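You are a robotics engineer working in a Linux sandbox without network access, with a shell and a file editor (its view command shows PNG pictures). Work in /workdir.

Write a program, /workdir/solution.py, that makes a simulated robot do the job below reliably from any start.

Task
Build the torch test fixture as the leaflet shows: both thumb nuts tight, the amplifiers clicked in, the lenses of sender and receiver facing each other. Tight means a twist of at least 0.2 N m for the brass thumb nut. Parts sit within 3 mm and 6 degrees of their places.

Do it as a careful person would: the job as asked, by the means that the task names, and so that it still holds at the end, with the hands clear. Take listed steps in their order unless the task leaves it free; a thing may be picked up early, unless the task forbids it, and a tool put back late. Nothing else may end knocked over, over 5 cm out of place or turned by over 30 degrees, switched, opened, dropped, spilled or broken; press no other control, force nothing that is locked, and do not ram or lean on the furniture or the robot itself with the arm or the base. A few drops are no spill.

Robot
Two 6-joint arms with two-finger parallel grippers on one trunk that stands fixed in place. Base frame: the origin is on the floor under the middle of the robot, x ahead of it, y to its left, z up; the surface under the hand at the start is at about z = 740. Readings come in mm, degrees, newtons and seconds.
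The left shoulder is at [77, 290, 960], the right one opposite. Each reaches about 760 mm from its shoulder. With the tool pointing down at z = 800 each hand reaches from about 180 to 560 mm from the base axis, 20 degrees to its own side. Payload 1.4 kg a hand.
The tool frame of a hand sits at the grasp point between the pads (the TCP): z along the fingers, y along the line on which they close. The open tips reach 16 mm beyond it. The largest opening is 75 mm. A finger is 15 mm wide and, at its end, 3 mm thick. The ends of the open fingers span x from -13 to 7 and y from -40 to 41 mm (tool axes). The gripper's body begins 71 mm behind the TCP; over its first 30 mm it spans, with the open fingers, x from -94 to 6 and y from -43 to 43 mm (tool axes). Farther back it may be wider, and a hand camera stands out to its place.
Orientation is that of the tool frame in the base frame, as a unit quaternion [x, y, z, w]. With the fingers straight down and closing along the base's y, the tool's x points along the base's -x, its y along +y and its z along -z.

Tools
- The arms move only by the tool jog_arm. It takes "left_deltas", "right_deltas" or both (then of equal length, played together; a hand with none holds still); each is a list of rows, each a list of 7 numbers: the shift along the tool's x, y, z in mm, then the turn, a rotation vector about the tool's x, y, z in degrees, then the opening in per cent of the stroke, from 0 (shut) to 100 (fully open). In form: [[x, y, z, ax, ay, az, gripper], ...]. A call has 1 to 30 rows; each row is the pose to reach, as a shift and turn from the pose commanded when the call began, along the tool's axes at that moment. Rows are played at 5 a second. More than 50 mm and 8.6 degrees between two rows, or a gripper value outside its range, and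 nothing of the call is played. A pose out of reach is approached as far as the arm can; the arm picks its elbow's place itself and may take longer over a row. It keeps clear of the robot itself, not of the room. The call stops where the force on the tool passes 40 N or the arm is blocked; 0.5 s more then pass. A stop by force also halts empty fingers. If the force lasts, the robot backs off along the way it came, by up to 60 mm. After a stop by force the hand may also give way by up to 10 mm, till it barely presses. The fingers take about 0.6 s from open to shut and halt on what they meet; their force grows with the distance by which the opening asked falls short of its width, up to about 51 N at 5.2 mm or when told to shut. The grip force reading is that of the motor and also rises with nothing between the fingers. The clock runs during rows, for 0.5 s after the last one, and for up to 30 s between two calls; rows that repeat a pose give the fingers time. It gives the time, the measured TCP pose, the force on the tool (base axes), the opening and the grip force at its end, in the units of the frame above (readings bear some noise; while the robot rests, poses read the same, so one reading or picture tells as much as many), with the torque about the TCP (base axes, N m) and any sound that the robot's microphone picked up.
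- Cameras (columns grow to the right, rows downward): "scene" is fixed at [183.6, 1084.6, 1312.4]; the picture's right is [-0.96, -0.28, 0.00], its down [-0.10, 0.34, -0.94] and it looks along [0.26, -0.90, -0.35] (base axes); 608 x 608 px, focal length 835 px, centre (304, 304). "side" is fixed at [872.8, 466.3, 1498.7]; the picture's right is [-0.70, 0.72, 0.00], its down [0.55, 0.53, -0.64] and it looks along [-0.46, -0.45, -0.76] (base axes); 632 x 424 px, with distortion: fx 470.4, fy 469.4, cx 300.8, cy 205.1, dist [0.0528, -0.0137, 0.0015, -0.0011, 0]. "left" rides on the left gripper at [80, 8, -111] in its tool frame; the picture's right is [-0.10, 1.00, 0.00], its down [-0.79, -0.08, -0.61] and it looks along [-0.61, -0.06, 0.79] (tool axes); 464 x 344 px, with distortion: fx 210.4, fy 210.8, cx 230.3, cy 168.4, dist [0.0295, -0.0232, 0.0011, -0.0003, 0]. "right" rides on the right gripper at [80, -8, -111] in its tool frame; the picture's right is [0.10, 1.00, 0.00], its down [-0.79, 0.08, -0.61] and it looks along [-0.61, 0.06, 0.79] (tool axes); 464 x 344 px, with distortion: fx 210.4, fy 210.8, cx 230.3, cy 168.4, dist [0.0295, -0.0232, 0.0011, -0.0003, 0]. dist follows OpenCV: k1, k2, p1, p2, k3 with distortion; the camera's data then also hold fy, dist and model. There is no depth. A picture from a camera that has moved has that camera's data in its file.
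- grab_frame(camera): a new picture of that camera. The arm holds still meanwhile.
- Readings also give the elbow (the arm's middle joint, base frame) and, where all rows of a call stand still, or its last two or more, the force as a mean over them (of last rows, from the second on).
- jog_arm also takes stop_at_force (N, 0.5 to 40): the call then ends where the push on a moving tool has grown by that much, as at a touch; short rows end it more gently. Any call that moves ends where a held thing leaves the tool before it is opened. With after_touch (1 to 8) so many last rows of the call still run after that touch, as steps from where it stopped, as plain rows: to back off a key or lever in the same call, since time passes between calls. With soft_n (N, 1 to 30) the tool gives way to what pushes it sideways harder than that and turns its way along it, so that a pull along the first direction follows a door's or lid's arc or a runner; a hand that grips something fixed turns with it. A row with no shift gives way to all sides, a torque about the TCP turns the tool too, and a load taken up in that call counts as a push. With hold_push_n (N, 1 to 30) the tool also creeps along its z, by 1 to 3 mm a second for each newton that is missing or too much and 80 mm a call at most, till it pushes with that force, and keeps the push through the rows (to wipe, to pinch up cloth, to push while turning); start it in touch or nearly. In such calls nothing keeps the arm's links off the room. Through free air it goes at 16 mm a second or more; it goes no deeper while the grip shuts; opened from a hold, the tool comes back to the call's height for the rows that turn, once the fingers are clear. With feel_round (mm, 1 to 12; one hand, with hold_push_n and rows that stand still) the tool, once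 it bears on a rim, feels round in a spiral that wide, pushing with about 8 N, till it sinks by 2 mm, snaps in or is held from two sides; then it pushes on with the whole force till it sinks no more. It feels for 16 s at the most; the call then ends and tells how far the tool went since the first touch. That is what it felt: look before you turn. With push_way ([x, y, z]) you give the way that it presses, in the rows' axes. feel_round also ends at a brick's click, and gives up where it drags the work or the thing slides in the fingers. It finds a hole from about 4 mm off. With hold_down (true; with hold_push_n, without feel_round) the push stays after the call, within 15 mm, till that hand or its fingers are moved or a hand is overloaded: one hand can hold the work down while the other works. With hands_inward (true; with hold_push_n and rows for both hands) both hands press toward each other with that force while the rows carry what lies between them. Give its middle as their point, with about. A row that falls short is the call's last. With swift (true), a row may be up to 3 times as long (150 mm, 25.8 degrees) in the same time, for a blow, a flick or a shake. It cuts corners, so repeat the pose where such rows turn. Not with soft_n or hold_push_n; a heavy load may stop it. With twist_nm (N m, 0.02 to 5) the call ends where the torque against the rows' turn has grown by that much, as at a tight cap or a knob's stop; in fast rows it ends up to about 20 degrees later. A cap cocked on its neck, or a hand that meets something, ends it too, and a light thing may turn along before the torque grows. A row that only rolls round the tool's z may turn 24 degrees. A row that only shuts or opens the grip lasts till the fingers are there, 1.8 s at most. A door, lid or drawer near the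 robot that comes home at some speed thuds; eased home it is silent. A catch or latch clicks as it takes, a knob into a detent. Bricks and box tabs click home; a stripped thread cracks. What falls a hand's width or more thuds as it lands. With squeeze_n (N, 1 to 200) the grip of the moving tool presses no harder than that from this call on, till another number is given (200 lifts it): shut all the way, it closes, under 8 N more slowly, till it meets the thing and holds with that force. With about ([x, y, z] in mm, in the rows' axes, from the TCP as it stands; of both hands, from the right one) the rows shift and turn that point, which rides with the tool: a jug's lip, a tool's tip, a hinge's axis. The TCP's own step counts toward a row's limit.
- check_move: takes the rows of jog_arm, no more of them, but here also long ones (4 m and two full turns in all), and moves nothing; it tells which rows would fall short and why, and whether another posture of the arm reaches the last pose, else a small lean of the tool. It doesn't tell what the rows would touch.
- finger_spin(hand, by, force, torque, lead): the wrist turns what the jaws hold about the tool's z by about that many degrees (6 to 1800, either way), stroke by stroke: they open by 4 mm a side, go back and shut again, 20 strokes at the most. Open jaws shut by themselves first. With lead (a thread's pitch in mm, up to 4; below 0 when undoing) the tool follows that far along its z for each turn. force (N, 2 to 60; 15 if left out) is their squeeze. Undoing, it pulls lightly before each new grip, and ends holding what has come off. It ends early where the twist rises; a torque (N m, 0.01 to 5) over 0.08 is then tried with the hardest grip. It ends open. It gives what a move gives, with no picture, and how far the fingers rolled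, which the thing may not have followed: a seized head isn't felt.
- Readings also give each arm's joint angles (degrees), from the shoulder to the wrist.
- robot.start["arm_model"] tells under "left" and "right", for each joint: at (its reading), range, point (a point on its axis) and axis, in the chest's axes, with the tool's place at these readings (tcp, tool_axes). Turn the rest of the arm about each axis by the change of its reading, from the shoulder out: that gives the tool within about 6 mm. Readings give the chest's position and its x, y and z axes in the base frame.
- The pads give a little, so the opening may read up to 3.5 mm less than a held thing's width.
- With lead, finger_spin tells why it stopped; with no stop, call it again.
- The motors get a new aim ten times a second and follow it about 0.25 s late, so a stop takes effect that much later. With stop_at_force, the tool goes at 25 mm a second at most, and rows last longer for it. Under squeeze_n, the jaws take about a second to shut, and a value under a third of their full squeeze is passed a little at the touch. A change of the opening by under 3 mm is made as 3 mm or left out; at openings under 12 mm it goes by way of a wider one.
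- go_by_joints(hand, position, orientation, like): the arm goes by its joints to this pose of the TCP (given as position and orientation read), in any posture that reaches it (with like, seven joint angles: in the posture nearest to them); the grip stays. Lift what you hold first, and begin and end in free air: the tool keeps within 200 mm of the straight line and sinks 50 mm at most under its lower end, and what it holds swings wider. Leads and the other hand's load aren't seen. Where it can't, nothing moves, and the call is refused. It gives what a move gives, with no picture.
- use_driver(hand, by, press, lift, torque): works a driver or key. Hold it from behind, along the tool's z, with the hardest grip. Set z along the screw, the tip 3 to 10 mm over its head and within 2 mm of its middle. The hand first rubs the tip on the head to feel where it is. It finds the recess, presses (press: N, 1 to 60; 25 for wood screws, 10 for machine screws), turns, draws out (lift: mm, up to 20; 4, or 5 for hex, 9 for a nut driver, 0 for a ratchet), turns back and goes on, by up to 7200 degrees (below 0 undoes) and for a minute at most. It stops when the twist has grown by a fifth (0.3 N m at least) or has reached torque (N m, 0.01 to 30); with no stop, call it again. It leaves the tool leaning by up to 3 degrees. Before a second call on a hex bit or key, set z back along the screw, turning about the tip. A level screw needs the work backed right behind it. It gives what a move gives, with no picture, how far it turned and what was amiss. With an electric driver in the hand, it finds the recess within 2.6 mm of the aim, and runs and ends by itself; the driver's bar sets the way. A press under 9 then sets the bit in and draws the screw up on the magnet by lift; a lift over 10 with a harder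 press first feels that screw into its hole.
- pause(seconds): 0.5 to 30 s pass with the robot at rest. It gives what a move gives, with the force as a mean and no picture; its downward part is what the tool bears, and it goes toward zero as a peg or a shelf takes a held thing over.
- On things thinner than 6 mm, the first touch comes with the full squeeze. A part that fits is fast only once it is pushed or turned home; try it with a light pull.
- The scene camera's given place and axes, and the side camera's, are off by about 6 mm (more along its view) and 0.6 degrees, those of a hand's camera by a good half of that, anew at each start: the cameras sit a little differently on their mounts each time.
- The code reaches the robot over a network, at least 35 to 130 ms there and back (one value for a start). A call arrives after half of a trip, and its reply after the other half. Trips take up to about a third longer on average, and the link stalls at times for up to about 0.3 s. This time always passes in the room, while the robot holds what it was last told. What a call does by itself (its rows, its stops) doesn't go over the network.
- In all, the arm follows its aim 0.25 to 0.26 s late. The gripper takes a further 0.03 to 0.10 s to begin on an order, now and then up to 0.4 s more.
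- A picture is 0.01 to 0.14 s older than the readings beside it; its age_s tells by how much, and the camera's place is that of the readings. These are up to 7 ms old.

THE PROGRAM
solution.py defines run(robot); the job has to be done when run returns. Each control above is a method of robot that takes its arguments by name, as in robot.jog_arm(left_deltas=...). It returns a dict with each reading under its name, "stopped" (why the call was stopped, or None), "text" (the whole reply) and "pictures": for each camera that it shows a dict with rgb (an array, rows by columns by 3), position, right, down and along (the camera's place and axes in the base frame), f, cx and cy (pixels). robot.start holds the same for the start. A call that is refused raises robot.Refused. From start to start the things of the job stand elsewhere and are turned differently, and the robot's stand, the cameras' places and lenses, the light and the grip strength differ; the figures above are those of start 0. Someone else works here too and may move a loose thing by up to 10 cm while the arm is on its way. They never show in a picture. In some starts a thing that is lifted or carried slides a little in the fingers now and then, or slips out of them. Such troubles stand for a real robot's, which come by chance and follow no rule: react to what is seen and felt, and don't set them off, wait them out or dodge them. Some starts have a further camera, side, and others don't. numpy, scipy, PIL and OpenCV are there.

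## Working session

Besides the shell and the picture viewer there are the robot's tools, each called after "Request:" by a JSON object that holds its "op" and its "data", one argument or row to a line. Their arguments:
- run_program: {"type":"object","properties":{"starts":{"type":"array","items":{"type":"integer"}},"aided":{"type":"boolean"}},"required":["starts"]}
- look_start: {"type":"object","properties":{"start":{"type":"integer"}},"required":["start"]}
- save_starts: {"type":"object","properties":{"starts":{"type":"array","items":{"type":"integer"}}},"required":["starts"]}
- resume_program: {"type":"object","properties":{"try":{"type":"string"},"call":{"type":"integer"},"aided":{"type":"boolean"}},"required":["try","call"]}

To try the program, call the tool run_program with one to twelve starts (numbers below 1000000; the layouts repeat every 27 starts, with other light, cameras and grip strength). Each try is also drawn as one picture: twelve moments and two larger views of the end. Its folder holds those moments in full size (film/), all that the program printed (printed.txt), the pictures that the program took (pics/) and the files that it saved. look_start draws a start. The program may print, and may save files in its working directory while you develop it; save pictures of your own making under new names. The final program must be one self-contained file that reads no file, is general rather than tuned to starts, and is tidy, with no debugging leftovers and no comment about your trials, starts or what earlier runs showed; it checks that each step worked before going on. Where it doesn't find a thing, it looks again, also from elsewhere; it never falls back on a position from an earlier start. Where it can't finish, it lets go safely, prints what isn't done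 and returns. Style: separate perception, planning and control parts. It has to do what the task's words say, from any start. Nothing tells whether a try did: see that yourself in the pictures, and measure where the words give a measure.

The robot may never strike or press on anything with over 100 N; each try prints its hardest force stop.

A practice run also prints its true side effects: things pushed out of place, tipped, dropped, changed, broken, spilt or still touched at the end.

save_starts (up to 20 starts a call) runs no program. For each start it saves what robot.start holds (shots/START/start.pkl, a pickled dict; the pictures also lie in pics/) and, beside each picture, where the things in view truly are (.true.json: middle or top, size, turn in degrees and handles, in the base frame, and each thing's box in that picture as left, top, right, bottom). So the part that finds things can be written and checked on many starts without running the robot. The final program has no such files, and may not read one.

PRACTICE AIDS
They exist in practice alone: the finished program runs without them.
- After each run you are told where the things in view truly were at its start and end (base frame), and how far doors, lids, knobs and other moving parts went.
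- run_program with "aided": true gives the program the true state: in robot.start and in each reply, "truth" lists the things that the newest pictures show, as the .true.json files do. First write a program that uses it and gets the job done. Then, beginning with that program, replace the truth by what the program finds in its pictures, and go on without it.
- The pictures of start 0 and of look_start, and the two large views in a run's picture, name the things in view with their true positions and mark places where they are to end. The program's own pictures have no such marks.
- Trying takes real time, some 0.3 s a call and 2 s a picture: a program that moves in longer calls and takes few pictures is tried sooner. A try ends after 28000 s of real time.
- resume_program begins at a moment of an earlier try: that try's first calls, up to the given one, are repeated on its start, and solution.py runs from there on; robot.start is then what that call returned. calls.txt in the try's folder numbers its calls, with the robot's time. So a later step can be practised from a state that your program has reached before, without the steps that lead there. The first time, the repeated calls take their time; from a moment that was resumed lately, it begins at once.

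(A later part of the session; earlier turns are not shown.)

```bash
cd /workdir && ls && wc -l src/*.py dev/*.py && cat src/0_head.py src/a_geometry.py
```

```text
__pycache__
bak
dev
pics
runs
shots
solution.py
src
start0
tab.py
v
    10 src/0_head.py
   243 src/a_geometry.py
   163 src/b_things.py
   194 src/c_arm.py
   284 src/d_vision.py
   240 src/e_find.py
   197 src/f_eyes.py
   187 src/g_plan.py
   122 src/h_control.py
    47 src/i_job.py
    26 dev/a1.py
    35 dev/a2.py
    36 dev/a3.py
     6 dev/a4.py
    20 dev/a5.py
    38 dev/a6.py
    20 dev/ba.py
    49 dev/ba2.py
  1707 dev/built.py
    24 dev/cal1.py
    21 dev/crops.py
    18 dev/d4.py
    16 dev/dv.py
    44 dev/e1.py
    23 dev/e2.py
    37 dev/e3.py
    33 dev/e4.py
    45 dev/e5.py
   104 dev/e6.py
    11 dev/e7.py
    31 dev/fit1.py
    37 dev/fit2.py
    30 dev/geo.py
    42 dev/h0.py
    11 dev/load.py
    20 dev/m1.py
    64 dev/mock.py
    13 dev/models.py
    37 dev/p1.py
     8 dev/plot.py
    13 dev/sv.py
    23 dev/t1.py
    68 dev/xlib.py
  4397 total
"""Builds the torch test fixture with two arms."""
import copy
import functools
import itertools
from dataclasses import dataclass, field, replace

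import cv2
import numpy as np
from scipy.spatial.transform import Rotation

# ----------------------------------------------------------------------------
# Geometry: poses, solids and rays (mm and degrees)
# ----------------------------------------------------------------------------
EX, EY, EZ = np.eye(3)


def unit(v):
    v = np.asarray(v, float)
    return v / np.maximum(np.linalg.norm(v, axis=-1, keepdims=True), 1e-12)


def turn(vector):
    """Rotation matrices of rotation vectors."""
    return Rotation.from_rotvec(np.array(vector, float), degrees=True).as_matrix()


def turn_vector(rotation):
    return Rotation.from_matrix(rotation).as_rotvec(degrees=True)


def about(axis, angle):
    """Rotation matrices about a coordinate axis (0, 1 or 2)."""
    angle = np.radians(angle)
    i, j = (axis + 1) % 3, (axis + 2) % 3
    r = np.zeros(np.shape(angle) + (3, 3))
    r[..., axis, axis] = 1
    r[..., i, i] = r[..., j, j] = np.cos(angle)
    r[..., j, i] = np.sin(angle)
    r[..., i, j] = -np.sin(angle)
    return r


def pose(position=(0, 0, 0), rotation=np.eye(3)):
    position, rotation = np.asarray(position, float), np.asarray(rotation, float)
    t = np.zeros(np.broadcast_shapes(position.shape[:-1], rotation.shape[:-2]) + (4, 4))
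    t[..., :3, :3], t[..., :3, 3], t[..., 3, 3] = rotation, position, 1
    return t


def inverse(t):
    back = np.swapaxes(t[..., :3, :3], -1, -2)
    return pose(-(back @ t[..., :3, 3:])[..., 0], back)


def apply(t, points):
    return np.asarray(points, float) @ np.swapaxes(t[..., :3, :3], -1, -2) + (
        t[:3, 3] if t.ndim == 2 else t[..., None, :3, 3])


def shifted(t, shift):
    out = np.array(t)
    out[..., :3, 3] += shift
    return out


def nudged(t, twist):
    """A pose shifted by twist[:3] and turned about its own origin by twist[3:], in outer axes."""
    twist = np.asarray(twist, float)
    return pose(t[..., :3, 3] + twist[..., :3], turn(twist[..., 3:]) @ t[..., :3, :3])


def twist_between(a, b):
    rotation = b[..., :3, :3] @ np.swapaxes(a[..., :3, :3], -1, -2)
    return np.concatenate([b[..., :3, 3] - a[..., :3, 3], turn_vector(rotation)], -1)


def carry_over(offset):
    """Takes a twist about one point to the same twist about a point that lies offset from it."""
    matrix = np.eye(6)
    matrix[:3, 3:] = np.radians(np.cross(np.eye(3), offset)).T
    return matrix


def doubt_of(shift, rotation, axes=np.eye(3)):
    """The covariance of a twist, from its deviations along and about the given axes."""
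    both = np.kron(np.eye(2), axes) * np.r_[np.ones(3) * shift, np.ones(3) * rotation]
    return both @ both.T


def angle_between(a, b):
    return np.degrees(np.arccos(np.clip(np.sum(unit(a) * unit(b), -1), -1, 1)))


def swing(a, b):
    """The smallest rotation that takes direction a to direction b."""
    axis = np.cross(a, b)
    if np.linalg.norm(axis) < 1e-9:
        axis = np.cross(a, EX if abs(a[0]) < 0.9 else EY)
    return turn(unit(axis) * angle_between(a, b))


class Shape:
    """A union of boxes and cylinders, each of one material."""

    FIELDS = ("round", "axes", "centre", "half", "material")

    def __init__(self, *arrays):
        self.round, self.axes, self.centre, self.half, self.material = arrays

    def __len__(self):
        return len(self.round)

    def __add__(self, other):
        return Shape(*(np.concatenate([getattr(self, f), getattr(other, f)]) for f in self.FIELDS))

    def __getitem__(self, which):
        return Shape(*(getattr(self, f)[which] for f in self.FIELDS))

    def at(self, t):
        return Shape(self.round, t[:3, :3] @ self.axes, apply(t, self.centre), self.half, self.material)

    def grown(self, margin):
        return Shape(self.round, self.axes, self.centre, self.half + margin, self.material)

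    def cast(self, origin, rays):
        """Distance to, and index of, the first solid on each unit ray (inf and -1 for none)."""
        offset = self.centre - origin
        miss = np.sum(offset ** 2, 1) - (rays @ offset.T) ** 2
        ray, solid = np.nonzero(miss < np.sum(self.half ** 2, 1))
        o = -np.einsum("mi,mij->mj", offset, self.axes)[solid]
        d = np.einsum("ni,nij->nj", rays[ray], self.axes[solid])
        d[np.abs(d) < 1e-9] = 1e-9
        half = self.half[solid]
        near, far = (-np.sign(d) * half - o) / d, (np.sign(d) * half - o) / d
        a = d[:, 0] ** 2 + d[:, 1] ** 2
        b = (o[:, 0] * d[:, 0] + o[:, 1] * d[:, 1]) / a
        square = b ** 2 - (o[:, 0] ** 2 + o[:, 1] ** 2 - half[:, 0] ** 2) / a
        root, curved = np.sqrt(np.abs(square)), self.round[solid]
        enter = np.where(curved, np.maximum(-b - root, near[:, 2]), near.max(1))
        leave = np.where(curved, np.minimum(-b + root, far[:, 2]), far.min(1))
        hits = np.flatnonzero((enter < leave) & (enter > 0) & (~curved | (square > 0)))
        hits = hits[np.argsort(-enter[hits])]
        depth, index = np.full(len(rays), np.inf), np.full(len(rays), -1)
        depth[ray[hits]], index[ray[hits]] = enter[hits], solid[hits]
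        return depth, index

    def distance(self, points, limit=60.0):
        """Signed distance from each point to the shape, up to a limit."""
        flat = points.reshape(-1, 3)
        best = np.full(len(flat), limit)
        for curved, axes, centre, half in zip(self.round, self.axes, self.centre, self.half):
            reach = np.abs(axes) @ half + limit
            near = np.flatnonzero(np.abs(flat[:, 2] - centre[2]) < reach[2])
            offset = flat[near] - centre
            close = (np.abs(offset[:, 0]) < reach[0]) & (np.abs(offset[:, 1]) < reach[1])
            near, local = near[close], np.abs(offset[close] @ axes)
            if curved:
                local[:, 0], local[:, 1] = np.hypot(local[:, 0], local[:, 1]), -1e3
            out = local - half
            gap = np.sqrt(np.sum(np.maximum(out, 0) ** 2, 1)) + np.minimum(out.max(1, initial=-1e3), 0)
            best[near] = np.minimum(best[near], gap)
        return best.reshape(points.shape[:-1])

    def lowest(self):
        upward = np.abs(self.axes[:, 2]) * self.half
        drop = np.where(self.round, np.hypot(upward[:, 0], upward[:, 1]) + upward[:, 2], upward.sum(1))
        return np.min(self.centre[:, 2] - drop)

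    def skin(self, rings=3):
        """Points on rings round each solid."""
        angle = np.radians(np.arange(0, 360, 45))
        circle = np.c_[np.cos(angle), np.sin(angle)]
        points = []
        for curved, axes, centre, half in zip(self.round, self.axes, self.centre, self.half):
            ring = circle if curved else np.round(circle)
            local = [np.c_[ring, np.full(len(ring), z)] for z in np.linspace(-1, 1, rings)]
            points.append(np.concatenate(local) * half @ axes.T + centre)
        return np.concatenate(points)

    def outline(self, eye, spacing):
        """Points, tangents and solid indices along all that could be an edge when seen from eye.

        The spacing is an angle in radians."""
        points, tangents, owners = [], [], []
        for i, (curved, axes, centre, half) in enumerate(zip(self.round, self.axes, self.centre, self.half)):
            local_eye = (eye - centre) @ axes
            step = spacing * max(np.linalg.norm(local_eye), 100.0)
            p, t = (rim_lines if curved else box_lines)(half, local_eye, step)
            points.append(p @ axes.T + centre)
            tangents.append(t @ axes.T)
            owners.append(np.full(len(p), i))
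        return np.concatenate(points), np.concatenate(tangents), np.concatenate(owners)


def spread(half_length, step):
    count = int(2 * half_length / step + 0.4)
    return (np.arange(count) - (count - 1) / 2) * (2 * half_length / (count + 0.6))


def box_lines(half, eye, step):
    points, tangents = [np.zeros((0, 3))], [np.zeros((0, 3))]
    for axis in range(3):
        i, j = (axis + 1) % 3, (axis + 2) % 3
        along = spread(half[axis], step)
        for a, b in ((1, 1), (1, -1), (-1, 1), (-1, -1)):
            if (a * eye[i] > half[i]) != (b * eye[j] > half[j]):
                p = np.empty((len(along), 3))
                p[:, axis], p[:, i], p[:, j] = along, a * half[i], b * half[j]
                points.append(p)
                tangents.append(np.tile(np.eye(3)[axis], (len(p), 1)))
    return np.concatenate(points), np.concatenate(tangents)


def rim_lines(half, eye, step):
    radius, height = half[0], half[2]
    angle = np.linspace(0, 2 * np.pi, max(int(2 * np.pi * radius / step), 6), endpoint=False)
    out = np.c_[np.cos(angle), np.sin(angle), 0 * angle]
    facing = out @ eye > radius
    points, tangents = [], []
    for end in (1, -1):
        rim = out[facing != (end * eye[2] > height)]
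        points.append(rim * radius + EZ * end * height)
        tangents.append(np.c_[-rim[:, 1], rim[:, 0], rim[:, 2]])
    away = np.hypot(eye[0], eye[1])
    for side in (1, -1) if away > radius * 1.05 else ():
        a = np.arctan2(eye[1], eye[0]) + side * np.arccos(radius / away)
        along = spread(height, step)
        points.append(np.outer(along, EZ) + [radius * np.cos(a), radius * np.sin(a), 0])
        tangents.append(np.tile(EZ, (len(along), 1)))
    return np.concatenate(points), np.concatenate(tangents)


def solid(curved, centre, half, material, axes=np.eye(3)):
    return Shape(np.array([curved]), np.array([axes], float), np.array([centre], float),
                 np.array([half], float), np.array([MATERIAL[material]]))


def box(x, y, length, width, low, high, material):
    return solid(False, (x, y, (low + high) / 2), (length / 2, width / 2, (high - low) / 2), material)


def cylinder(x, y, diameter, low, high, material):
    return solid(True, (x, y, (low + high) / 2), (diameter / 2, diameter / 2, (high - low) / 2), material)


def frame(x, y, length, width, wall, low, high, material):
    """Four walls round an opening of the given length and width."""
    return union([box(x + s * (length + wall) / 2, y, wall, width + 2 * wall, low, high, material) for s in (1, -1)]
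                 + [box(x, y + s * (width + wall) / 2, length + 2 * wall, wall, low, high, material) for s in (1, -1)])


def union(shapes):
    return functools.reduce(Shape.__add__, shapes)
```

```bash
cd /workdir && cat src/b_things.py src/c_arm.py
```

```text
# ----------------------------------------------------------------------------
# The things of the job, in the fixture's frame: origin under the middle of the base, x away from the robot
# ----------------------------------------------------------------------------
COLOURS = dict(room=(0, 0, 0), table=(190, 190, 165), mat=(105, 105, 110), cradle=(105, 105, 110),
               base=(155, 160, 160), black=(45, 45, 45), plate=(60, 60, 60), hole=(20, 20, 20), steel=(170, 170, 170),
               red=(180, 55, 45), brass=(150, 115, 30), orange=(215, 115, 45), green=(60, 135, 70),
               yellow=(200, 200, 85), blue=(45, 70, 125), white=(215, 215, 210), glass=(165, 170, 180),
               bore=(100, 100, 100), paper=(215, 215, 205), cloth=(0, 0, 0))
MATERIAL = {name: i for i, name in enumerate(COLOURS)}
VIVID = ("red", "brass", "orange", "green", "yellow", "blue")


def expected_step(inner, outer):
    """The colour step at an edge between two materials: weights for a signed step, or one for a step of any sign."""
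    step = np.subtract(COLOURS[inner], COLOURS[outer], dtype=float)
    if inner == outer or {inner, outer} & {"cloth"}:
        return np.zeros(4)
    if inner == "bore":
        return np.array([-0.58, -0.58, -0.58, 0])
    if inner in VIVID or outer in VIVID:
        return np.r_[unit(step - step.mean()) * 1.2, 0]
    if inner == "glass":
        return np.r_[[-1.2, -0.6, 1.8] if outer == "table" else [0.5, 0.5, 0.5], 0]
    if {inner, outer} & {"steel", "white"}:
        return np.array([0, 0, 0, 0.58])
    return np.r_[unit(step) * 0.58 * (np.linalg.norm(step) > 20 and outer != "room"), 0]


CONTRAST = np.array([[expected_step(inner, outer) for outer in COLOURS] for inner in COLOURS])
TABLE_TOP, MAT_TOP, BASE_TOP = 740.0, 748.0, 762.0
SOCKETS = ((-32.8, -100.3), (33.3, -100.3))
SLOTS = ((-41.8, 15.0), (-41.8, 85.0))
SHORT_STUDS, LONG_STUDS = ((-1.0, -35.0), (33.0, 115.0)), ((-1.0, 115.0), (33.0, -35.0))
SOCKET_TOP, SLOT_TOP, SHORT_STUD_TOP, LONG_STUD_TOP = 776.1, 768.0, 793.0, 805.0
TABLE = box(150, 105, 800, 1590, 700, TABLE_TOP, "table")
WALL = box(0, -740, 1600, 100, 700, 1600, "room")
LEAFLET_WIDTH, LEAFLET_HEIGHT, LEAFLET_LEAN = 420.0, 300.0, 31.0
MAT = box(-60, 0, 279.8, 579.8, TABLE_TOP, MAT_TOP, "mat")
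CRADLES = union([box(39, y, 25, 25, MAT_TOP, 755, "cradle") for y in (-253, -199)]
                + [box(-150, y, 74, 10, MAT_TOP, 760, "cradle") for y in (-55, 55)])
BASE = union(
    [box(0, 0, 111.9, 269.9, MAT_TOP, BASE_TOP - 0.1, "cradle"), box(0, 0, 112, 270, BASE_TOP - 0.1, BASE_TOP, "base")]
    + [frame(x, y, 19, 19, 4, BASE_TOP, SOCKET_TOP, "black") for x, y in SOCKETS]
    + [frame(x, y, 15, 41, 3, BASE_TOP, SLOT_TOP, "black") for x, y in SLOTS])
STUDS = union([cylinder(x, y, 6, BASE_TOP, SHORT_STUD_TOP, "steel") for x, y in SHORT_STUDS]
              + [cylinder(x, y, 6, BASE_TOP, LONG_STUD_TOP, "steel") for x, y in LONG_STUDS])
PLATE_ON_CRADLES = pose((-150, 0, 764))

PAD_CENTRE = np.array([-1.0, 0.0, 7.0])
PAD_DEPTHS, LAST_RESORT = {2.0: 0.0, 7.0: 0.04, 10.0: 0.12, 12.5: 0.3}, 1.0


def pinches(axes, width, centres, penalty=0.0, angles=range(0, 360, 5), depths=PAD_DEPTHS):
    """Rows of (tool pose, width, penalty) for closing along an axis of a part, with the fingers from all sides."""
    rows = []
    for axis, (centre, off_centre), angle, depth in itertools.product(axes, centres.items(), angles, depths):
        down = -EZ if abs(axis[2]) < 0.5 else EX
        rotation = np.c_[np.cross(axis, down), axis, down] @ about(1, angle)
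        rows.append((pose(centre - rotation @ (-1, 0, depth), rotation), width, penalty + off_centre + depths[depth]))
    return rows


def heights(*levels):
    """Points on a part's axis to pinch at, the first being the best."""
    return {(0, 0, z): 0.06 * i for i, z in enumerate(levels)}


def turns(count, end_for_end=False):
    """The poses that leave a part looking the same."""
    spun = pose(rotation=about(2, np.arange(count) * 360 / count))
    return np.concatenate([spun, spun @ pose(rotation=about(1, 180))]) if end_for_end else spun


class Kind:
    """A sort of part, about its middle and with z up as built in.

    Symmetries are the turns that change nothing, look-alikes those that change little, downs the ways it can rest."""

    def __init__(self, name, colour, weight, shape, symmetries, look_alikes, downs, grasps):
        self.name, self.colour, self.weight, self.shape = name, colour, weight, shape
        self.symmetries, self.look_alikes, self.is_round = symmetries, look_alikes, len(symmetries) >= 24
        self.rests = [swing(np.array(down, float), -EZ) for down in downs]
        self.grasps, self.widths, self.penalties = map(np.array, zip(*grasps))
        self.bottom, self.skin = shape.lowest(), shape.skin()
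        self.radius = np.linalg.norm(self.skin, axis=1).max()
        self.patch = shape.centre[shape.material == MATERIAL[colour]][0]

    def offset(self, a, b):
        """The shift from one pose to another, and the turn in degrees that symmetry leaves between them."""
        if self.is_round:
            angle = angle_between(a[:3, 2], (b @ self.symmetries)[:, :3, 2])
        else:
            angle = np.linalg.norm(twist_between(a, b @ self.symmetries)[:, 3:], axis=1)
        return b[:3, 3] - a[:3, 3], angle.min()


def sensor(name, colour):
    lens = solid(True, (15.3, 0, 6.3), (5, 5, 3), "black", about(1, 90))
    return Kind(name, colour, 0.15, box(0, 0, 24.6, 24.6, -13, 13, colour) + lens + box(0, 0, 19, 19, -13.02, -12, "bore"),
                turns(1), pose(rotation=Rotation.create_group("O").as_matrix()), (-EZ, EZ, -EX, EY, -EY),
                pinches((EY, -EY), 24.6, heights(2)) + pinches((EZ, -EZ), 26, heights(0), 0.2)
                + pinches((EX, -EX), 30.6, {(3, 0, 6): 0}, 0.4))


def end_to_end(length):
    """Pinches along a round or square part's axis, which serve to fetch it out of a tight corner."""
    return pinches((EZ, -EZ), length, heights(0), LAST_RESORT, range(0, 90, 5))


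BUFFER = Kind("buffer", "red", 0.05, cylinder(0, 0, 16, -10, 10, "red") + cylinder(0, 0, 7, -10.02, 10.02, "hole"),
              turns(24, True), turns(1), (-EZ, EX), pinches([EY], 16, heights(2, 5, -1)) + end_to_end(20))
PLATE = Kind("nest plate", "plate", 1.3, union(
    [box(0, 0, 56, 176, -4, 4, "plate"), cylinder(0, 28, 34.6, 3, 4.02, "hole"), cylinder(0, -28, 28.6, 3, 4.02, "hole")]
    + [cylinder(x, y, 7.1, 3, 4.02, "hole") for x in (-17, 17) for y in (-75, 75)]), turns(1), turns(2), [-EZ],
    pinches((EX, -EX), 56, {(0, y, 0): abs(y) / 100 for y in (0, 15, -15, 30, -30)}, 0, range(-45, 46, 5),
            {4.0: 0, 8.0: 0.05})
    + pinches((EY, -EY), 24.4, {(0, -1.5, 0): 0}, LAST_RESORT, range(-40, 41, 5), {9.0: 0}))
NUT = Kind("brass thumb nut", "brass", 0.55, cylinder(0, 0, 26, -3, 9, "brass") + cylinder(0, 0, 16, -9, -3, "brass")
           + cylinder(0, 0, 6, -9.02, 9.02, "hole"), turns(24), turns(1, True), (-EZ, EZ, EX),
           pinches([EY], 26, heights(3.5)) + end_to_end(18))
AMPLIFIER = Kind("fibre amplifier", "yellow", 0.2, box(0, 0, 14, 40, -13.5, 13.5, "yellow"), turns(2), turns(1, True),
                 (-EZ, EZ, EX), pinches([EY], 40, heights(4, 0)) + pinches([EX], 14, heights(5), 0.1)
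                 + pinches((EZ, -EZ), 27, heights(0), LAST_RESORT))
NEST = Kind("head nest", "blue", 0.3, cylinder(0, 0, 50, -3, 14, "blue") + cylinder(0, 0, 27.5, -14, -3, "blue"),
            turns(24), turns(1, True), (-EZ, EZ, EX), pinches([EY], 50, heights(6)))
HOLDER = Kind("barrel holder", "white", 0.5, cylinder(0, 0, 42, -24, 36, "white")
              + cylinder(0, 0, 33.4, -36, -24, "white") + cylinder(0, 0, 34, -24, 36.02, "bore"),
              turns(24), turns(1, True), (-EZ, EZ, EX), pinches([EY], 42, heights(8, 22, -6)))
GAUGE = Kind("setting gauge", "green", 1.8, cylinder(0, 0, 32.8, -46, 24, "steel") + cylinder(0, 0, 22.4, 24, 46, "green"),
             turns(24), turns(1), (-EZ, EX),
             pinches([EY], 22.4, heights(37), 0.1, range(-65, 66, 5), {7.0: 0, 10.0: 0.1})
             + pinches([EY], 32.8, heights(-5, 12)))
POST = Kind("acrylic post", "glass", 0.25, box(0, 0, 17.8, 17.8, -33, 33, "glass"), turns(4, True), turns(1), (-EZ, EX),
            pinches([EY], 17.8, heights(10, 22, 0)) + end_to_end(66))
SENDER, RECEIVER = sensor("beam sender", "orange"), sensor("beam receiver", "green")
STOCK = {PLATE: 1, NEST: 1, SENDER: 1, AMPLIFIER: 2, NUT: 2, BUFFER: 4, GAUGE: 1, RECEIVER: 1, HOLDER: 1, POST: 2}


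@dataclass(eq=False)
class Seat:
    """A place of the leaflet: travel is the way from first touch to home, host the seat of the part it rests in."""
    kind: Kind
    centre: tuple
    travel: float
    host: object = None
    yaw: float = 0.0
    steepest: float = 60.0

    @property
    def pose(self):
        return pose(self.centre, about(2, self.yaw))


def leaflet_steps():
    buffers = [Seat(BUFFER, (x, y, 772), top - BASE_TOP) for top, studs in
               ((SHORT_STUD_TOP, SHORT_STUDS), (LONG_STUD_TOP, LONG_STUDS)) for x, y in studs]
    plate = Seat(PLATE, (16, 40, 786), 23)
    holder = Seat(HOLDER, (16, 68, 814), 12, plate)
    posts = [Seat(POST, (x, y, 795), 14) for x, y in SOCKETS]
    return (buffers + [plate] + [Seat(NUT, (x, y, 799), 15) for x, y in LONG_STUDS]
            + [Seat(AMPLIFIER, (x, y, 775.5), 6, steepest=38) for x, y in SLOTS]
            + [Seat(NEST, (16, 12, 792.5), 11.5, plate), holder, Seat(GAUGE, (16, 68, 836), 60, holder)] + posts[::-1]
            + [Seat(RECEIVER, (*SOCKETS[1], 828), 13, posts[1], 180), Seat(SENDER, (*SOCKETS[0], 828), 13, posts[0])])
# ----------------------------------------------------------------------------
# The arm: six joints (yaw, shoulder, elbow, pitch, sway, roll), the same way round for both hands
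# ----------------------------------------------------------------------------
HANDS = {"left": 1, "right": -1}
UPPER_ARM, FOREARM, ELBOW_BEND, WRIST_LINK = 264.0, 252.24, 13.76, 74.0
WRIST_TO_TCP = np.array([44.0, 0.0, 166.3])
JOINT_LOW = np.array([-100.0, -60, 24, -84, -84, -114])
JOINT_HIGH = np.array([100.0, 112, 168, 85, 84, 114])
STIFFNESS = np.radians([80.0, 80, 80, 10, 10, 10])
DOWN = np.diag([-1.0, 1, -1])


def foot(hand):
    return np.array([60.0, 300.0 * HANDS[hand], 960.0])


def chain(q):
    """A point on each joint's axis, the axes, and the tool's pose, seen from the arm's foot."""
    q = np.asarray(q, float)
    yaw = about(2, q[..., 0])
    shoulder = yaw[..., 0] * 20
    elbow = shoulder + (yaw @ about(1, q[..., 1]))[..., 2] * UPPER_ARM
    pitch_point = elbow + (yaw @ about(1, q[..., 1] + q[..., 2] - ELBOW_BEND))[..., 2] * FOREARM
    pitched = yaw @ about(1, q[..., 1] + q[..., 2] + q[..., 3])
    wrist = pitch_point + pitched[..., 2] * WRIST_LINK
    tool = pitched @ about(0, q[..., 4]) @ about(2, q[..., 5])
    points = np.stack([0 * wrist, shoulder, elbow, pitch_point, wrist, wrist], -2)
    axes = np.stack([yaw[..., 2], yaw[..., 1], yaw[..., 1], yaw[..., 1], pitched[..., 0], tool[..., 2]], -2)
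    return points, axes, pose(wrist + tool @ WRIST_TO_TCP, tool)


def tool_at(q):
    return chain(q)[2]


def joints_for(tool):
    """The posture for each tool pose; a pose that is too far gives a straight elbow."""
    wrist = tool[..., :3, 3] - tool[..., :3, :3] @ WRIST_TO_TCP
    yaw = np.degrees(np.arctan2(wrist[..., 1], wrist[..., 0]))
    m = about(2, -yaw) @ tool[..., :3, :3]
    pitch = np.arctan2(m[..., 0, 2], m[..., 2, 2]) % (2 * np.pi)
    out = np.hypot(wrist[..., 0], wrist[..., 1]) - 20 - WRIST_LINK * np.sin(pitch)
    up = wrist[..., 2] - WRIST_LINK * np.cos(pitch)
    bend = np.arccos(np.clip((out ** 2 + up ** 2 - UPPER_ARM ** 2 - FOREARM ** 2) / (2 * UPPER_ARM * FOREARM), -1, 1))
    shoulder = np.degrees(np.arctan2(out, up) - np.arctan2(FOREARM * np.sin(bend), UPPER_ARM + FOREARM * np.cos(bend)))
    elbow = np.degrees(bend) + ELBOW_BEND
    return np.stack([yaw, shoulder, elbow, np.degrees(pitch) - shoulder - elbow,
                     np.degrees(np.arcsin(np.clip(-m[..., 1, 2], -1, 1))),
                     np.degrees(np.arctan2(m[..., 1, 0], m[..., 1, 1]))], -1)


def joint_room(q):
    """Degrees left to the nearest joint limit."""
    return np.minimum(q - JOINT_LOW, JOINT_HIGH - q).min(-1)


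def jacobian(q, point=None):
    """Shift of a point on the tool (mm) and turn of the tool (degrees) for a degree of each joint."""
    points, axes, tool = chain(q)
    point = tool[:3, 3] if point is None else point
    return np.c_[np.radians(np.cross(axes, point - points)), axes].T


def weight_torque(q):
    """The torque of the arm's own weight on each joint, roughly (N m)."""
    points, axes, tool = chain(q)
    centres = np.concatenate([(points[..., :4, :] + points[..., 1:5, :]) / 2,
                              apply(tool, np.array([(0, 0, 20), (3, 0, 70)]) - WRIST_TO_TCP)], -2)
    carried = np.triu(np.tile([0, 1.47, 0.98, 0.47, 0.4, 0.6], (6, 1)))
    levers = carried @ centres - carried.sum(1)[:, None] * points
    return np.sum(np.cross(levers, -0.00981 * EZ) * axes, -1)


def read_joints(hand, reply):
    """The posture from all readings of a reply together, finer than the joint readings alone."""
    angles, side = reply[hand + "_joint angles"], -HANDS[hand]
    q = np.array([side * angles[0], angles[1], angles[3], angles[4], side * (angles[5] - 90), side * angles[6]])
    points, _, tool = chain(q)
    read = pose(reply[hand + "_position"] - foot(hand), Rotation.from_quat(reply[hand + "_orientation"]).as_matrix())
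    elbow = jacobian(q, points[2])[:3] * [1, 1, 0, 0, 0, 0]
    rows = np.r_[np.eye(6) / 0.04, jacobian(q) / np.repeat([0.12, 0.06], 3)[:, None], elbow / 0.3]
    errors = np.r_[np.zeros(6), twist_between(tool, read) / np.repeat([0.12, 0.06], 3),
                   (reply[hand + "_elbow"] - foot(hand) - points[2]) / 0.3]
    return q + np.linalg.lstsq(rows, errors, rcond=None)[0]


def finger_balls():
    """Balls (x, y, z, radius) that fill a finger whose pad lies in y = 0."""
    levels, backs, thicknesses = np.array(
        [(-58, -65, 30), (-45, -42, 24), (-30, -26, 15), (-15, -17, 9), (0, -12, 5), (16, -8, 3)]).T
    balls = []
    for z in (14.7, 11, 7, 2, -4, -11, -20, -31, -44, -58):
        radius = np.interp(z, levels, thicknesses) / 2
        balls += [(x, radius, z, radius) for x in np.linspace(np.interp(z, levels, backs) + radius, 6.3 - radius, 4)]
    return np.array(balls)


FINGER = finger_balls()
PALM = np.array([(x, y, -73, 6) for x in (-88, 0) for y in (-38, -19, 0, 19, 38)]
                + [(x, y, -85, 17) for x in (-77, -44, -11) for y in (-27, 27)]
                + [(-44, 0, -112, 42), (-44, 0, -160, 42)], float)
CAMERA_ARM = np.array([(80, 8, -111, 18), (54, 6, -120, 9), (32, 4, -124, 9), (12, 2, -128, 9)], float)
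RADII = np.r_[FINGER, FINGER, PALM, CAMERA_ARM][:, 3]
FINGERS = np.arange(len(RADII)) < 2 * len(FINGER)
PIECES = np.repeat(range(4), [len(FINGER), len(FINGER), len(PALM), len(CAMERA_ARM)])


def gripper_balls(hand, opening):
    """The centres, in the tool's frame, of the balls that stand for the gripper at each opening."""
    centres = np.r_[FINGER, FINGER * (1, -1, 1, 1), PALM, CAMERA_ARM * (1, HANDS[hand], 1, 1)][:, :3]
    return centres + np.multiply.outer(np.asarray(opening) / 2, np.outer(np.array([1, -1, 0, 0])[PIECES], EY))


def drag(q):
    """The degrees by which each joint trails its aim through friction."""
    return np.array([0.35, 0.35, 0.5, 0.7, 0.85, 0.82]) + np.abs(weight_torque(q)) * (0, 0.11, 0.08, 0.5, 0, 0)


class Calibration:
    """Where a hand truly is in the fixture's frame, learnt from the places at which its camera was seen to stand."""

    OFFSET, FLEX, PLAY, STAND, MOUNT = (slice(6 * i, 6 * i + 6) for i in range(5))
    SPREAD = np.r_[[2.2] * 6, 1e-3, 0.08, 0.12, 0.4, 0.4, 1e-3, 0.15, 0.04, 0.04, 0.04, 0.1, 0.1,
                   15, 15, 5, 0.3, 0.3, 1.0, 2.5, 2.5, 2.5, 0.3, 0.3, 0.3]
    WANDER = np.array([0.12, 0.07, 0.07, 0.12, 0.12, 0.12])

    def __init__(self, stand, mount):
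        self.first_stand, self.first_mount = stand, mount
        self.camera_in_tool = mount
        self.values, self.covariance = np.zeros(30), np.diag(self.SPREAD ** 2)
        self.records, self.drift, self.anchor = [], np.zeros(6), np.zeros(6)

    @property
    def stand(self):
        return nudged(self.first_stand, self.values[self.STAND])

    @property
    def mount(self):
        return nudged(self.first_mount, self.values[self.MOUNT])

    def bend(self, torque, heading):
        return self.values[self.OFFSET] + self.values[self.FLEX] * torque + self.values[self.PLAY] * heading

    def modelled_camera(self, q, torque, heading):
        return self.stand @ tool_at(q + self.bend(torque, heading)) @ self.mount

    def camera(self, q, heading):
        nearness = np.exp(-np.sum((q - self.anchor) ** 2, -1, keepdims=True) / 25 ** 2)
        return nudged(self.modelled_camera(q, weight_torque(q), heading), self.drift * nearness)

    def tool(self, q, heading):
        return self.camera(q, heading) @ inverse(self.camera_in_tool)

    def jacobian(self, q, point):
        """The twist about a point of the fixture's frame for a degree of each joint."""
        stand = self.stand
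        return np.kron(np.eye(2), stand[:3, :3]) @ jacobian(q + self.values[self.OFFSET], apply(inverse(stand), point))

    def rough_joints(self, tools):
        return joints_for(inverse(self.stand) @ tools) - self.bend(np.array([0, 8, 5, 0.5, 0, 0]), 0)

    def joints(self, tool, heading):
        q = self.rough_joints(tool)
        for _ in range(3):
            q = q + self.rough_joints(tool) - self.rough_joints(self.tool(q, heading))
        return q

    def sensitivity(self, q, heading):
        """How the camera's pose changes with each value, and the doubt that no value explains."""
        camera = self.camera(q, heading)
        joints = self.jacobian(q, camera[:3, 3])
        slopes = np.c_[joints, joints * weight_torque(q), joints * heading,
                       carry_over(camera[:3, 3] - self.stand[:3, 3]),
                       np.kron(np.eye(2), (camera @ inverse(self.mount))[:3, :3])]
        return slopes, joints * self.WANDER ** 2 @ joints.T + doubt_of(0.3, 0.05)

    def doubt(self, q, heading):
        slopes, floor = self.sensitivity(q, heading)
        return slopes @ self.covariance @ slopes.T + floor

    def learn(self, q, heading, fit):
        slopes, floor = self.sensitivity(q, heading)
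        weight = np.linalg.solve(np.eye(6) + fit.information @ floor, fit.information)
        self.records.append((q, weight_torque(q), heading, fit.pose, weight, slopes))
        postures, torques, headings, seen, weights, slopes = map(np.array, zip(*self.records))
        for _ in range(4):
            errors = twist_between(self.modelled_camera(postures, torques, headings), seen)
            misfit = np.einsum("ni,nij,nj->n", errors, weights, errors)
            trusted = weights / (1 + misfit / max(15.0, 3 * np.median(misfit)))[:, None, None]
            weighted = np.einsum("nij,nik->njk", slopes, trusted)
            self.covariance = np.linalg.inv(np.einsum("njk,nkl->jl", weighted, slopes) + np.diag(self.SPREAD ** -2.0))
            self.values = self.values + self.covariance @ (
                np.einsum("njk,nk->j", weighted, errors) - self.values / self.SPREAD ** 2)
        self.drift, self.anchor = twist_between(self.modelled_camera(q, torques[-1], heading), fit.pose), q
```

```bash
cd /workdir && cat src/d_vision.py
```

```text
# ----------------------------------------------------------------------------
# Perception: pictures and the edges of known solids in them
# ----------------------------------------------------------------------------
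class View:
    """A picture with its lens and the camera's pose (x right, y down, z along)."""

    def __init__(self, picture, balance=np.ones(3)):
        self.raw = np.asarray(picture["rgb"])[..., :3]
        self.height, self.width = self.raw.shape[:2]
        self.focal = np.array([picture["f"], picture.get("fy", picture["f"])], float)
        self.middle = np.array([picture["cx"], picture["cy"]], float)
        self.lens = np.array(picture.get("dist", np.zeros(5)), float)
        self.given = pose(picture["position"], Rotation.from_matrix(
            np.stack([picture["right"], picture["down"], picture["along"]], 1)).as_matrix())
        self.pose, self.doubt, self.located = self.given, doubt_of(0.01, 0.01), False
        self.camera, self.posture = None, None
        self.free = np.ones((self.height, self.width), np.uint8)
        self.set_balance(balance)

    def set_balance(self, balance):
        self.balance = balance
        balanced = self.raw.astype(np.float32) * balance.astype(np.float32)
        self.image = cv2.GaussianBlur(balanced, (0, 0), 0.5)
        self.light = cv2.GaussianBlur((balanced / 128) ** 2.2, (0, 0), 0.5)

    def taken_as_exact(self):
        exact = copy.copy(self)
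        exact.doubt = doubt_of(0.005, 0.002)
        return exact

    @property
    def eye(self):
        return self.pose[:3, 3]

    def depth(self, points):
        return (points - self.eye) @ self.pose[:3, 2]

    def project(self, points):
        local = (np.asarray(points, float) - self.eye) @ self.pose[:3, :3]
        depth = np.maximum(local[..., 2], 1e-3)
        x, y = np.clip(local[..., 0] / depth, -9, 9), np.clip(local[..., 1] / depth, -9, 9)
        k1, k2, p1, p2, k3 = self.lens
        r2 = np.minimum(x * x + y * y, 2.2)
        radial = 1 + r2 * (k1 + r2 * (k2 + r2 * k3))
        bent = np.stack([x * radial + 2 * p1 * x * y + p2 * (r2 + 2 * x * x),
                         y * radial + 2 * p2 * x * y + p1 * (r2 + 2 * y * y)], -1)
        return bent * self.focal + self.middle

    def rays(self, pixels):
        matrix = np.array([[self.focal[0], 0, self.middle[0]], [0, self.focal[1], self.middle[1]], [0, 0, 1]])
        flat = cv2.undistortPoints(np.asarray(pixels, float).reshape(-1, 1, 2), matrix, self.lens)[:, 0]
        return unit(np.c_[flat, np.ones(len(flat))]) @ self.pose[:3, :3].T

    def on_level(self, pixels, height):
        rays = self.rays(pixels)
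        return self.eye + rays * ((height - self.eye[2]) / np.minimum(rays[:, 2], -1e-3))[:, None]

    def shows(self, pixels, border=2):
        """Whether pixels lie in the picture and clear of the camera's own gripper."""
        u, v = np.round(pixels[..., 0]).astype(int), np.round(pixels[..., 1]).astype(int)
        inside = (u >= border) & (v >= border) & (u < self.width - border) & (v < self.height - border)
        return inside & (self.free[np.clip(v, 0, self.height - 1), np.clip(u, 0, self.width - 1)] > 0)

    def sample(self, pixels, image=None):
        image = self.image if image is None else image
        flat = pixels.reshape(-1, 2).astype(np.float32)
        padded = np.zeros((len(flat) // 1024 + 1, 1024, 2), np.float32)
        padded.reshape(-1, 2)[:len(flat)] = flat
        values = cv2.remap(image, padded, None, cv2.INTER_LINEAR, borderMode=cv2.BORDER_REPLICATE)
        return values.reshape((-1,) + image.shape[2:])[:len(flat)].reshape(pixels.shape[:-1] + image.shape[2:])


@dataclass
class Edges:
    """Points on a shape's outline, with the colour step that each should show in the picture."""
    points: np.ndarray
    across: np.ndarray
    contrast: np.ndarray
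    found: np.ndarray = None
    weight: np.ndarray = None

    def __len__(self):
        return len(self.points)

    def moved(self, t):
        return replace(self, points=apply(t, self.points), across=self.across @ t[:3, :3].T)


def visible_edges(view, shape, others=None, spacing=3.0):
    """The edges of shape that the view shows, given the other solids round it."""
    scene = shape if others is None else shape + others
    points, tangents, owner = shape.outline(view.eye, spacing / view.focal[0])
    keep = view.shows(view.project(points)) & (view.depth(points) > 30)
    points, tangents, owner = points[keep], tangents[keep], owner[keep]
    rays, distance = unit(points - view.eye), np.linalg.norm(points - view.eye, axis=1)
    side = unit(np.cross(rays, tangents))
    step = side * 0.35 / view.focal[0]
    depth, index = scene.cast(view.eye, unit(np.r_[rays - step, rays + step]))
    depth, index = depth.reshape(2, -1), index.reshape(2, -1)
    slack = 1.0 + distance * 0.01
    own = (index == owner) & (np.abs(depth - distance) < 4 * slack)
    flip = own[1] & ~own[0]
    side[flip] *= -1
    beyond_index, beyond_depth = np.where(flip, index[0], index[1]), np.where(flip, depth[0], depth[1])
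    inner = shape.material[owner]
    outer = np.where(beyond_index >= 0, scene.material[beyond_index], MATERIAL["room"])
    keep = (own[0] != own[1]) & (beyond_depth > distance - slack) & (CONTRAST[inner, outer].any(1))
    return Edges(points[keep], side[keep], CONTRAST[inner[keep], outer[keep]])


def edge_normals(view, edges):
    """The edges' pixels, their outward normals there, and the pixel shift along these per mm in space."""
    pixels = view.project(edges.points)
    local = view.project(edges.points[:, None] + np.eye(3) * 0.1) - pixels[:, None]
    tangent = np.einsum("nij,ni->nj", local, np.cross(edges.across, unit(edges.points - view.eye)))
    normal = unit(tangent[:, ::-1] * [1, -1])
    normal *= np.sign(np.einsum("nij,ni,nj->n", local, edges.across, normal))[:, None]
    return pixels, normal, np.einsum("nij,nj->ni", local, normal) * 10


def edge_profiles(view, edges, pixels, normal, reach):
    """How strongly the expected colour step shows at each half pixel along the normals; 1 is a clear edge."""
    offsets = np.arange(-reach - 1, reach + 1.01, 0.5)
    line = pixels[:, None] + normal[:, None] * offsets[:, None]
    sideways = (normal[:, ::-1] * [1, -1])[:, None]
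    colours = sum(view.sample(line + s * sideways, view.light) for s in (-1, 0, 1)) / 3
    step = colours[:, :-3] - colours[:, 3:]
    slope = np.where(edges.contrast[:, 3:] > 0, np.linalg.norm(step, axis=2) * edges.contrast[:, 3:],
                     np.einsum("nkc,nc->nk", step, edges.contrast[:, :3]))
    level = colours.mean((1, 2))[:, None] + 0.1
    clear = view.shows(line, 0)
    return (offsets[:-3] + offsets[3:]) / 2, slope / level / 0.26 * (clear[:, :-3] & clear[:, 3:])


def peaks_of(slope):
    inner = slope[:, 1:-1]
    return inner * ((inner >= slope[:, :-2]) & (inner > slope[:, 2:]) & (np.minimum(slope[:, :-2], slope[:, 2:]) > 0))


def match_edges(view, edges, reach):
    """Look for each edge within reach pixels of where it should be."""
    pixels, normal, _ = edge_normals(view, edges)
    offsets, slope = edge_profiles(view, edges, pixels, normal, reach)
    strength = peaks_of(slope)
    best = np.argmax(np.sqrt(strength) * np.exp(-0.5 * (offsets[1:-1] / reach) ** 2), 1)
    rows = np.arange(len(edges))
    before, top, after = (slope[rows, best + k] for k in range(3))
    fine = 0.25 * (after - before) / np.maximum(2 * top - before - after, 1e-6)
    edges.found = pixels + normal * (offsets[best + 1] + np.clip(fine, -0.25, 0.25))[:, None]
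    edges.weight = np.clip((strength[rows, best] - 0.15) / 0.85, 0, 1)
    return edges


def edge_jacobian(edges, gradient, centre):
    return np.c_[gradient, np.radians(np.cross(edges.points - centre, gradient))]


def edge_equations(view, edges, centre, scale):
    """Normal equations for the twist (mm, degrees about centre) that takes the edges to where they were found."""
    pixels, normal, gradient = edge_normals(view, edges)
    error = np.sum((edges.found - pixels) * normal, 1)
    weight = edges.weight / (1 + (error / scale) ** 2) ** 2
    jacobian = edge_jacobian(edges, gradient, centre)
    return jacobian.T * weight @ jacobian / scale ** 2, jacobian.T * weight @ error / scale ** 2, weight


@dataclass
class Fit:
    """A pose found in pictures, what the edges tell about it, and how many of those expected were seen."""
    pose: np.ndarray
    information: np.ndarray
    seen: float
    expected: int

    @property
    def share(self):
        return self.seen / (self.expected + 5)

    @property
    def merit(self):
        return self.seen - 0.25 * self.expected


def align(views, shape, guess, doubt, others=None, reaches=(6, 4, 2.5, 1.5), start=None, spacing=3.0):
    """Move a shape from its guessed pose until its edges lie on those in the views.

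    Each view may be off by its own doubt, so each gets a slack of its own."""
    current, trust = guess if start is None else start, np.linalg.inv(doubt)
    slack = np.zeros((len(views), 6))
    levers = [carry_over(guess[:3, 3] - view.eye) for view in views]
    give = [lever @ view.doubt @ lever.T for lever, view in zip(levers, views)]
    for reach in reaches:
        places = [nudged(current, s) for s in slack]
        matched = [match_edges(view, visible_edges(view, shape.at(place), others, spacing), reach).moved(inverse(place))
                   for view, place in zip(views, places)]
        for _ in range(2):
            terms, seen = [], 0.0
            for view, edges, s, g in zip(views, matched, slack, give):
                place = nudged(current, s)
                matrix, vector, weight = edge_equations(view, edges.moved(place), place[:3, 3], 0.45 + 0.33 * reach)
                softened = np.linalg.inv(np.eye(6) + matrix @ g)
                terms.append((softened @ matrix, softened @ (vector + matrix @ s)))
                seen += weight.sum()
            information = sum(matrix for matrix, _ in terms)
            step = np.linalg.solve(information + trust,
                                   sum(vector for _, vector in terms) - trust @ twist_between(guess, current))
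            slack = np.array([g @ (vector - matrix @ step) for g, (matrix, vector) in zip(give, terms)])
            current = nudged(current, step)
    return Fit(current, information, seen, sum(map(len, matched)))


def search(view, shape, guess, doubt, others, reach, keep=3):
    """A few promising poses to start from, for a shape that may lie up to reach pixels off."""
    edges = visible_edges(view, shape.at(guess), others, 7.0)
    if len(edges) < 10:
        return [guess]
    pixels, normal, gradient = edge_normals(view, edges)
    offsets, slope = edge_profiles(view, edges, pixels, normal, reach)
    strength = np.clip(peaks_of(slope), 0, 1).astype(np.float32)
    jacobian, root = edge_jacobian(edges, gradient, guess[:3, 3]), np.linalg.cholesky(doubt)
    random, rows = np.random.default_rng(0), np.arange(len(edges))
    best = np.zeros((1, 6))
    for scatter, blur, count in ((1.2, 3.0, 3000), (0.3, 1.8, 1200), (0.12, 1.0, 1200)):
        smooth = cv2.GaussianBlur(strength, (0, 1), 2 * blur) * 5 * blur
        draws = best[np.arange(count) % len(best)] + scatter * random.normal(size=(count, 6))
        columns = np.round((draws @ root.T @ jacobian.T - offsets[1]) * 2).astype(int)
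        inside = (columns >= 0) & (columns < smooth.shape[1])
        score = np.sum(np.minimum(smooth, 1)[rows, columns * inside] * inside, 1) - 0.5 * np.sum(draws ** 2, 1)
        best = draws[np.argsort(-score)[:24]]
    return [nudged(guess, root @ draw) for draw in best[::len(best) // keep]]


def locate_camera(view, landmarks, others, doubt):
    """Where the camera stands, from the landmarks in its picture; the fit's pose is the camera's."""
    origin = pose(view.eye)
    shape, exact = landmarks.at(inverse(origin)), view.taken_as_exact()
    blur = view.focal[0] * (np.sqrt(np.trace(doubt[:3, :3])) / 250 + np.radians(np.sqrt(np.trace(doubt[3:, 3:]))))
    starts = search(exact, shape, origin, doubt, others, min(int(2.2 * blur), 45)) if blur > 3.5 else [origin]
    fit = max((align([exact], shape, origin, doubt, others, (5, 3, 1.5), start, 4.0) for start in starts),
              key=lambda f: f.seen)
    return replace(fit, pose=origin @ inverse(fit.pose) @ view.pose)


def silhouette(view, centres, radii, margin):
    """The pixels that the hull of some balls covers, grown by a margin in mm."""
    angle = np.radians(np.arange(0, 360, 45))
    ring = np.c_[np.cos(angle), np.sin(angle)] @ view.pose[:3, :2].T
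    points = (centres[:, None] + ring * (radii + margin)[:, None, None]).reshape(-1, 3)
    pixels = view.project(points[view.depth(points) > 25])
    mask = np.zeros((view.height, view.width), np.uint8)
    if len(pixels) > 2:
        cv2.fillConvexPoly(mask, cv2.convexHull(np.round(pixels * 16).astype(np.int32)), 255, cv2.LINE_AA, 4)
    return mask


def mat_balance(view, scene):
    """The gains that make the mat a neutral grey in this camera, or None if too little of it shows."""
    pixels = np.mgrid[4:view.width:8, 4:view.height:8].reshape(2, -1).T.astype(float)
    index = scene.cast(view.eye, view.rays(pixels))[1]
    on_mat = pixels[(index >= 0) & (scene.material[index] == MATERIAL["mat"]) & view.shows(pixels)]
    return 110 / np.median(view.sample(on_mat, view.raw), 0) if len(on_mat) > 60 else None


TIP_BLUR = np.array([0.3, 0.0, 2.4])  # the thin, rounded tips look this much shorter than they are


def find_mount(hand, views, mount, opening):
    """Where a hand's camera truly sits in the tool's frame, from the fingertips that all its pictures show."""
    view = copy.copy(views[0])
    view.pose = mount
    backdrop = np.percentile([v.raw.mean(2) for v in views], 70, axis=0).astype(np.float32)
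    balls, slopes, shifts = gripper_balls(hand, opening), [], []
    for finger in (0, 1):
        tip = (PIECES == finger) & (balls[:, 2] > -25)
        apex = balls[tip][3]
        u, v = np.round(view.project(apex)).astype(int)
        template = 255 - silhouette(view, balls[tip], RADII[tip], 0.3)[v - 8:v + 20, u - 12:u + 12].astype(np.float32)
        match = cv2.matchTemplate(backdrop[v - 24:v + 36, u - 28:u + 28], template, cv2.TM_CCOEFF_NORMED)
        _, quality, _, best = cv2.minMaxLoc(cv2.resize(match, None, fx=8, fy=8, interpolation=cv2.INTER_CUBIC))
        if quality < 0.6:
            return None
        shifts.append((np.array(best) + 0.5) / 8 - 16.5)
        slopes.append((view.project(apex - np.eye(3)) - view.project(apex)).T)
    return shifted(mount, np.linalg.lstsq(np.concatenate(slopes), np.concatenate(shifts), rcond=None)[0] - TIP_BLUR)
```

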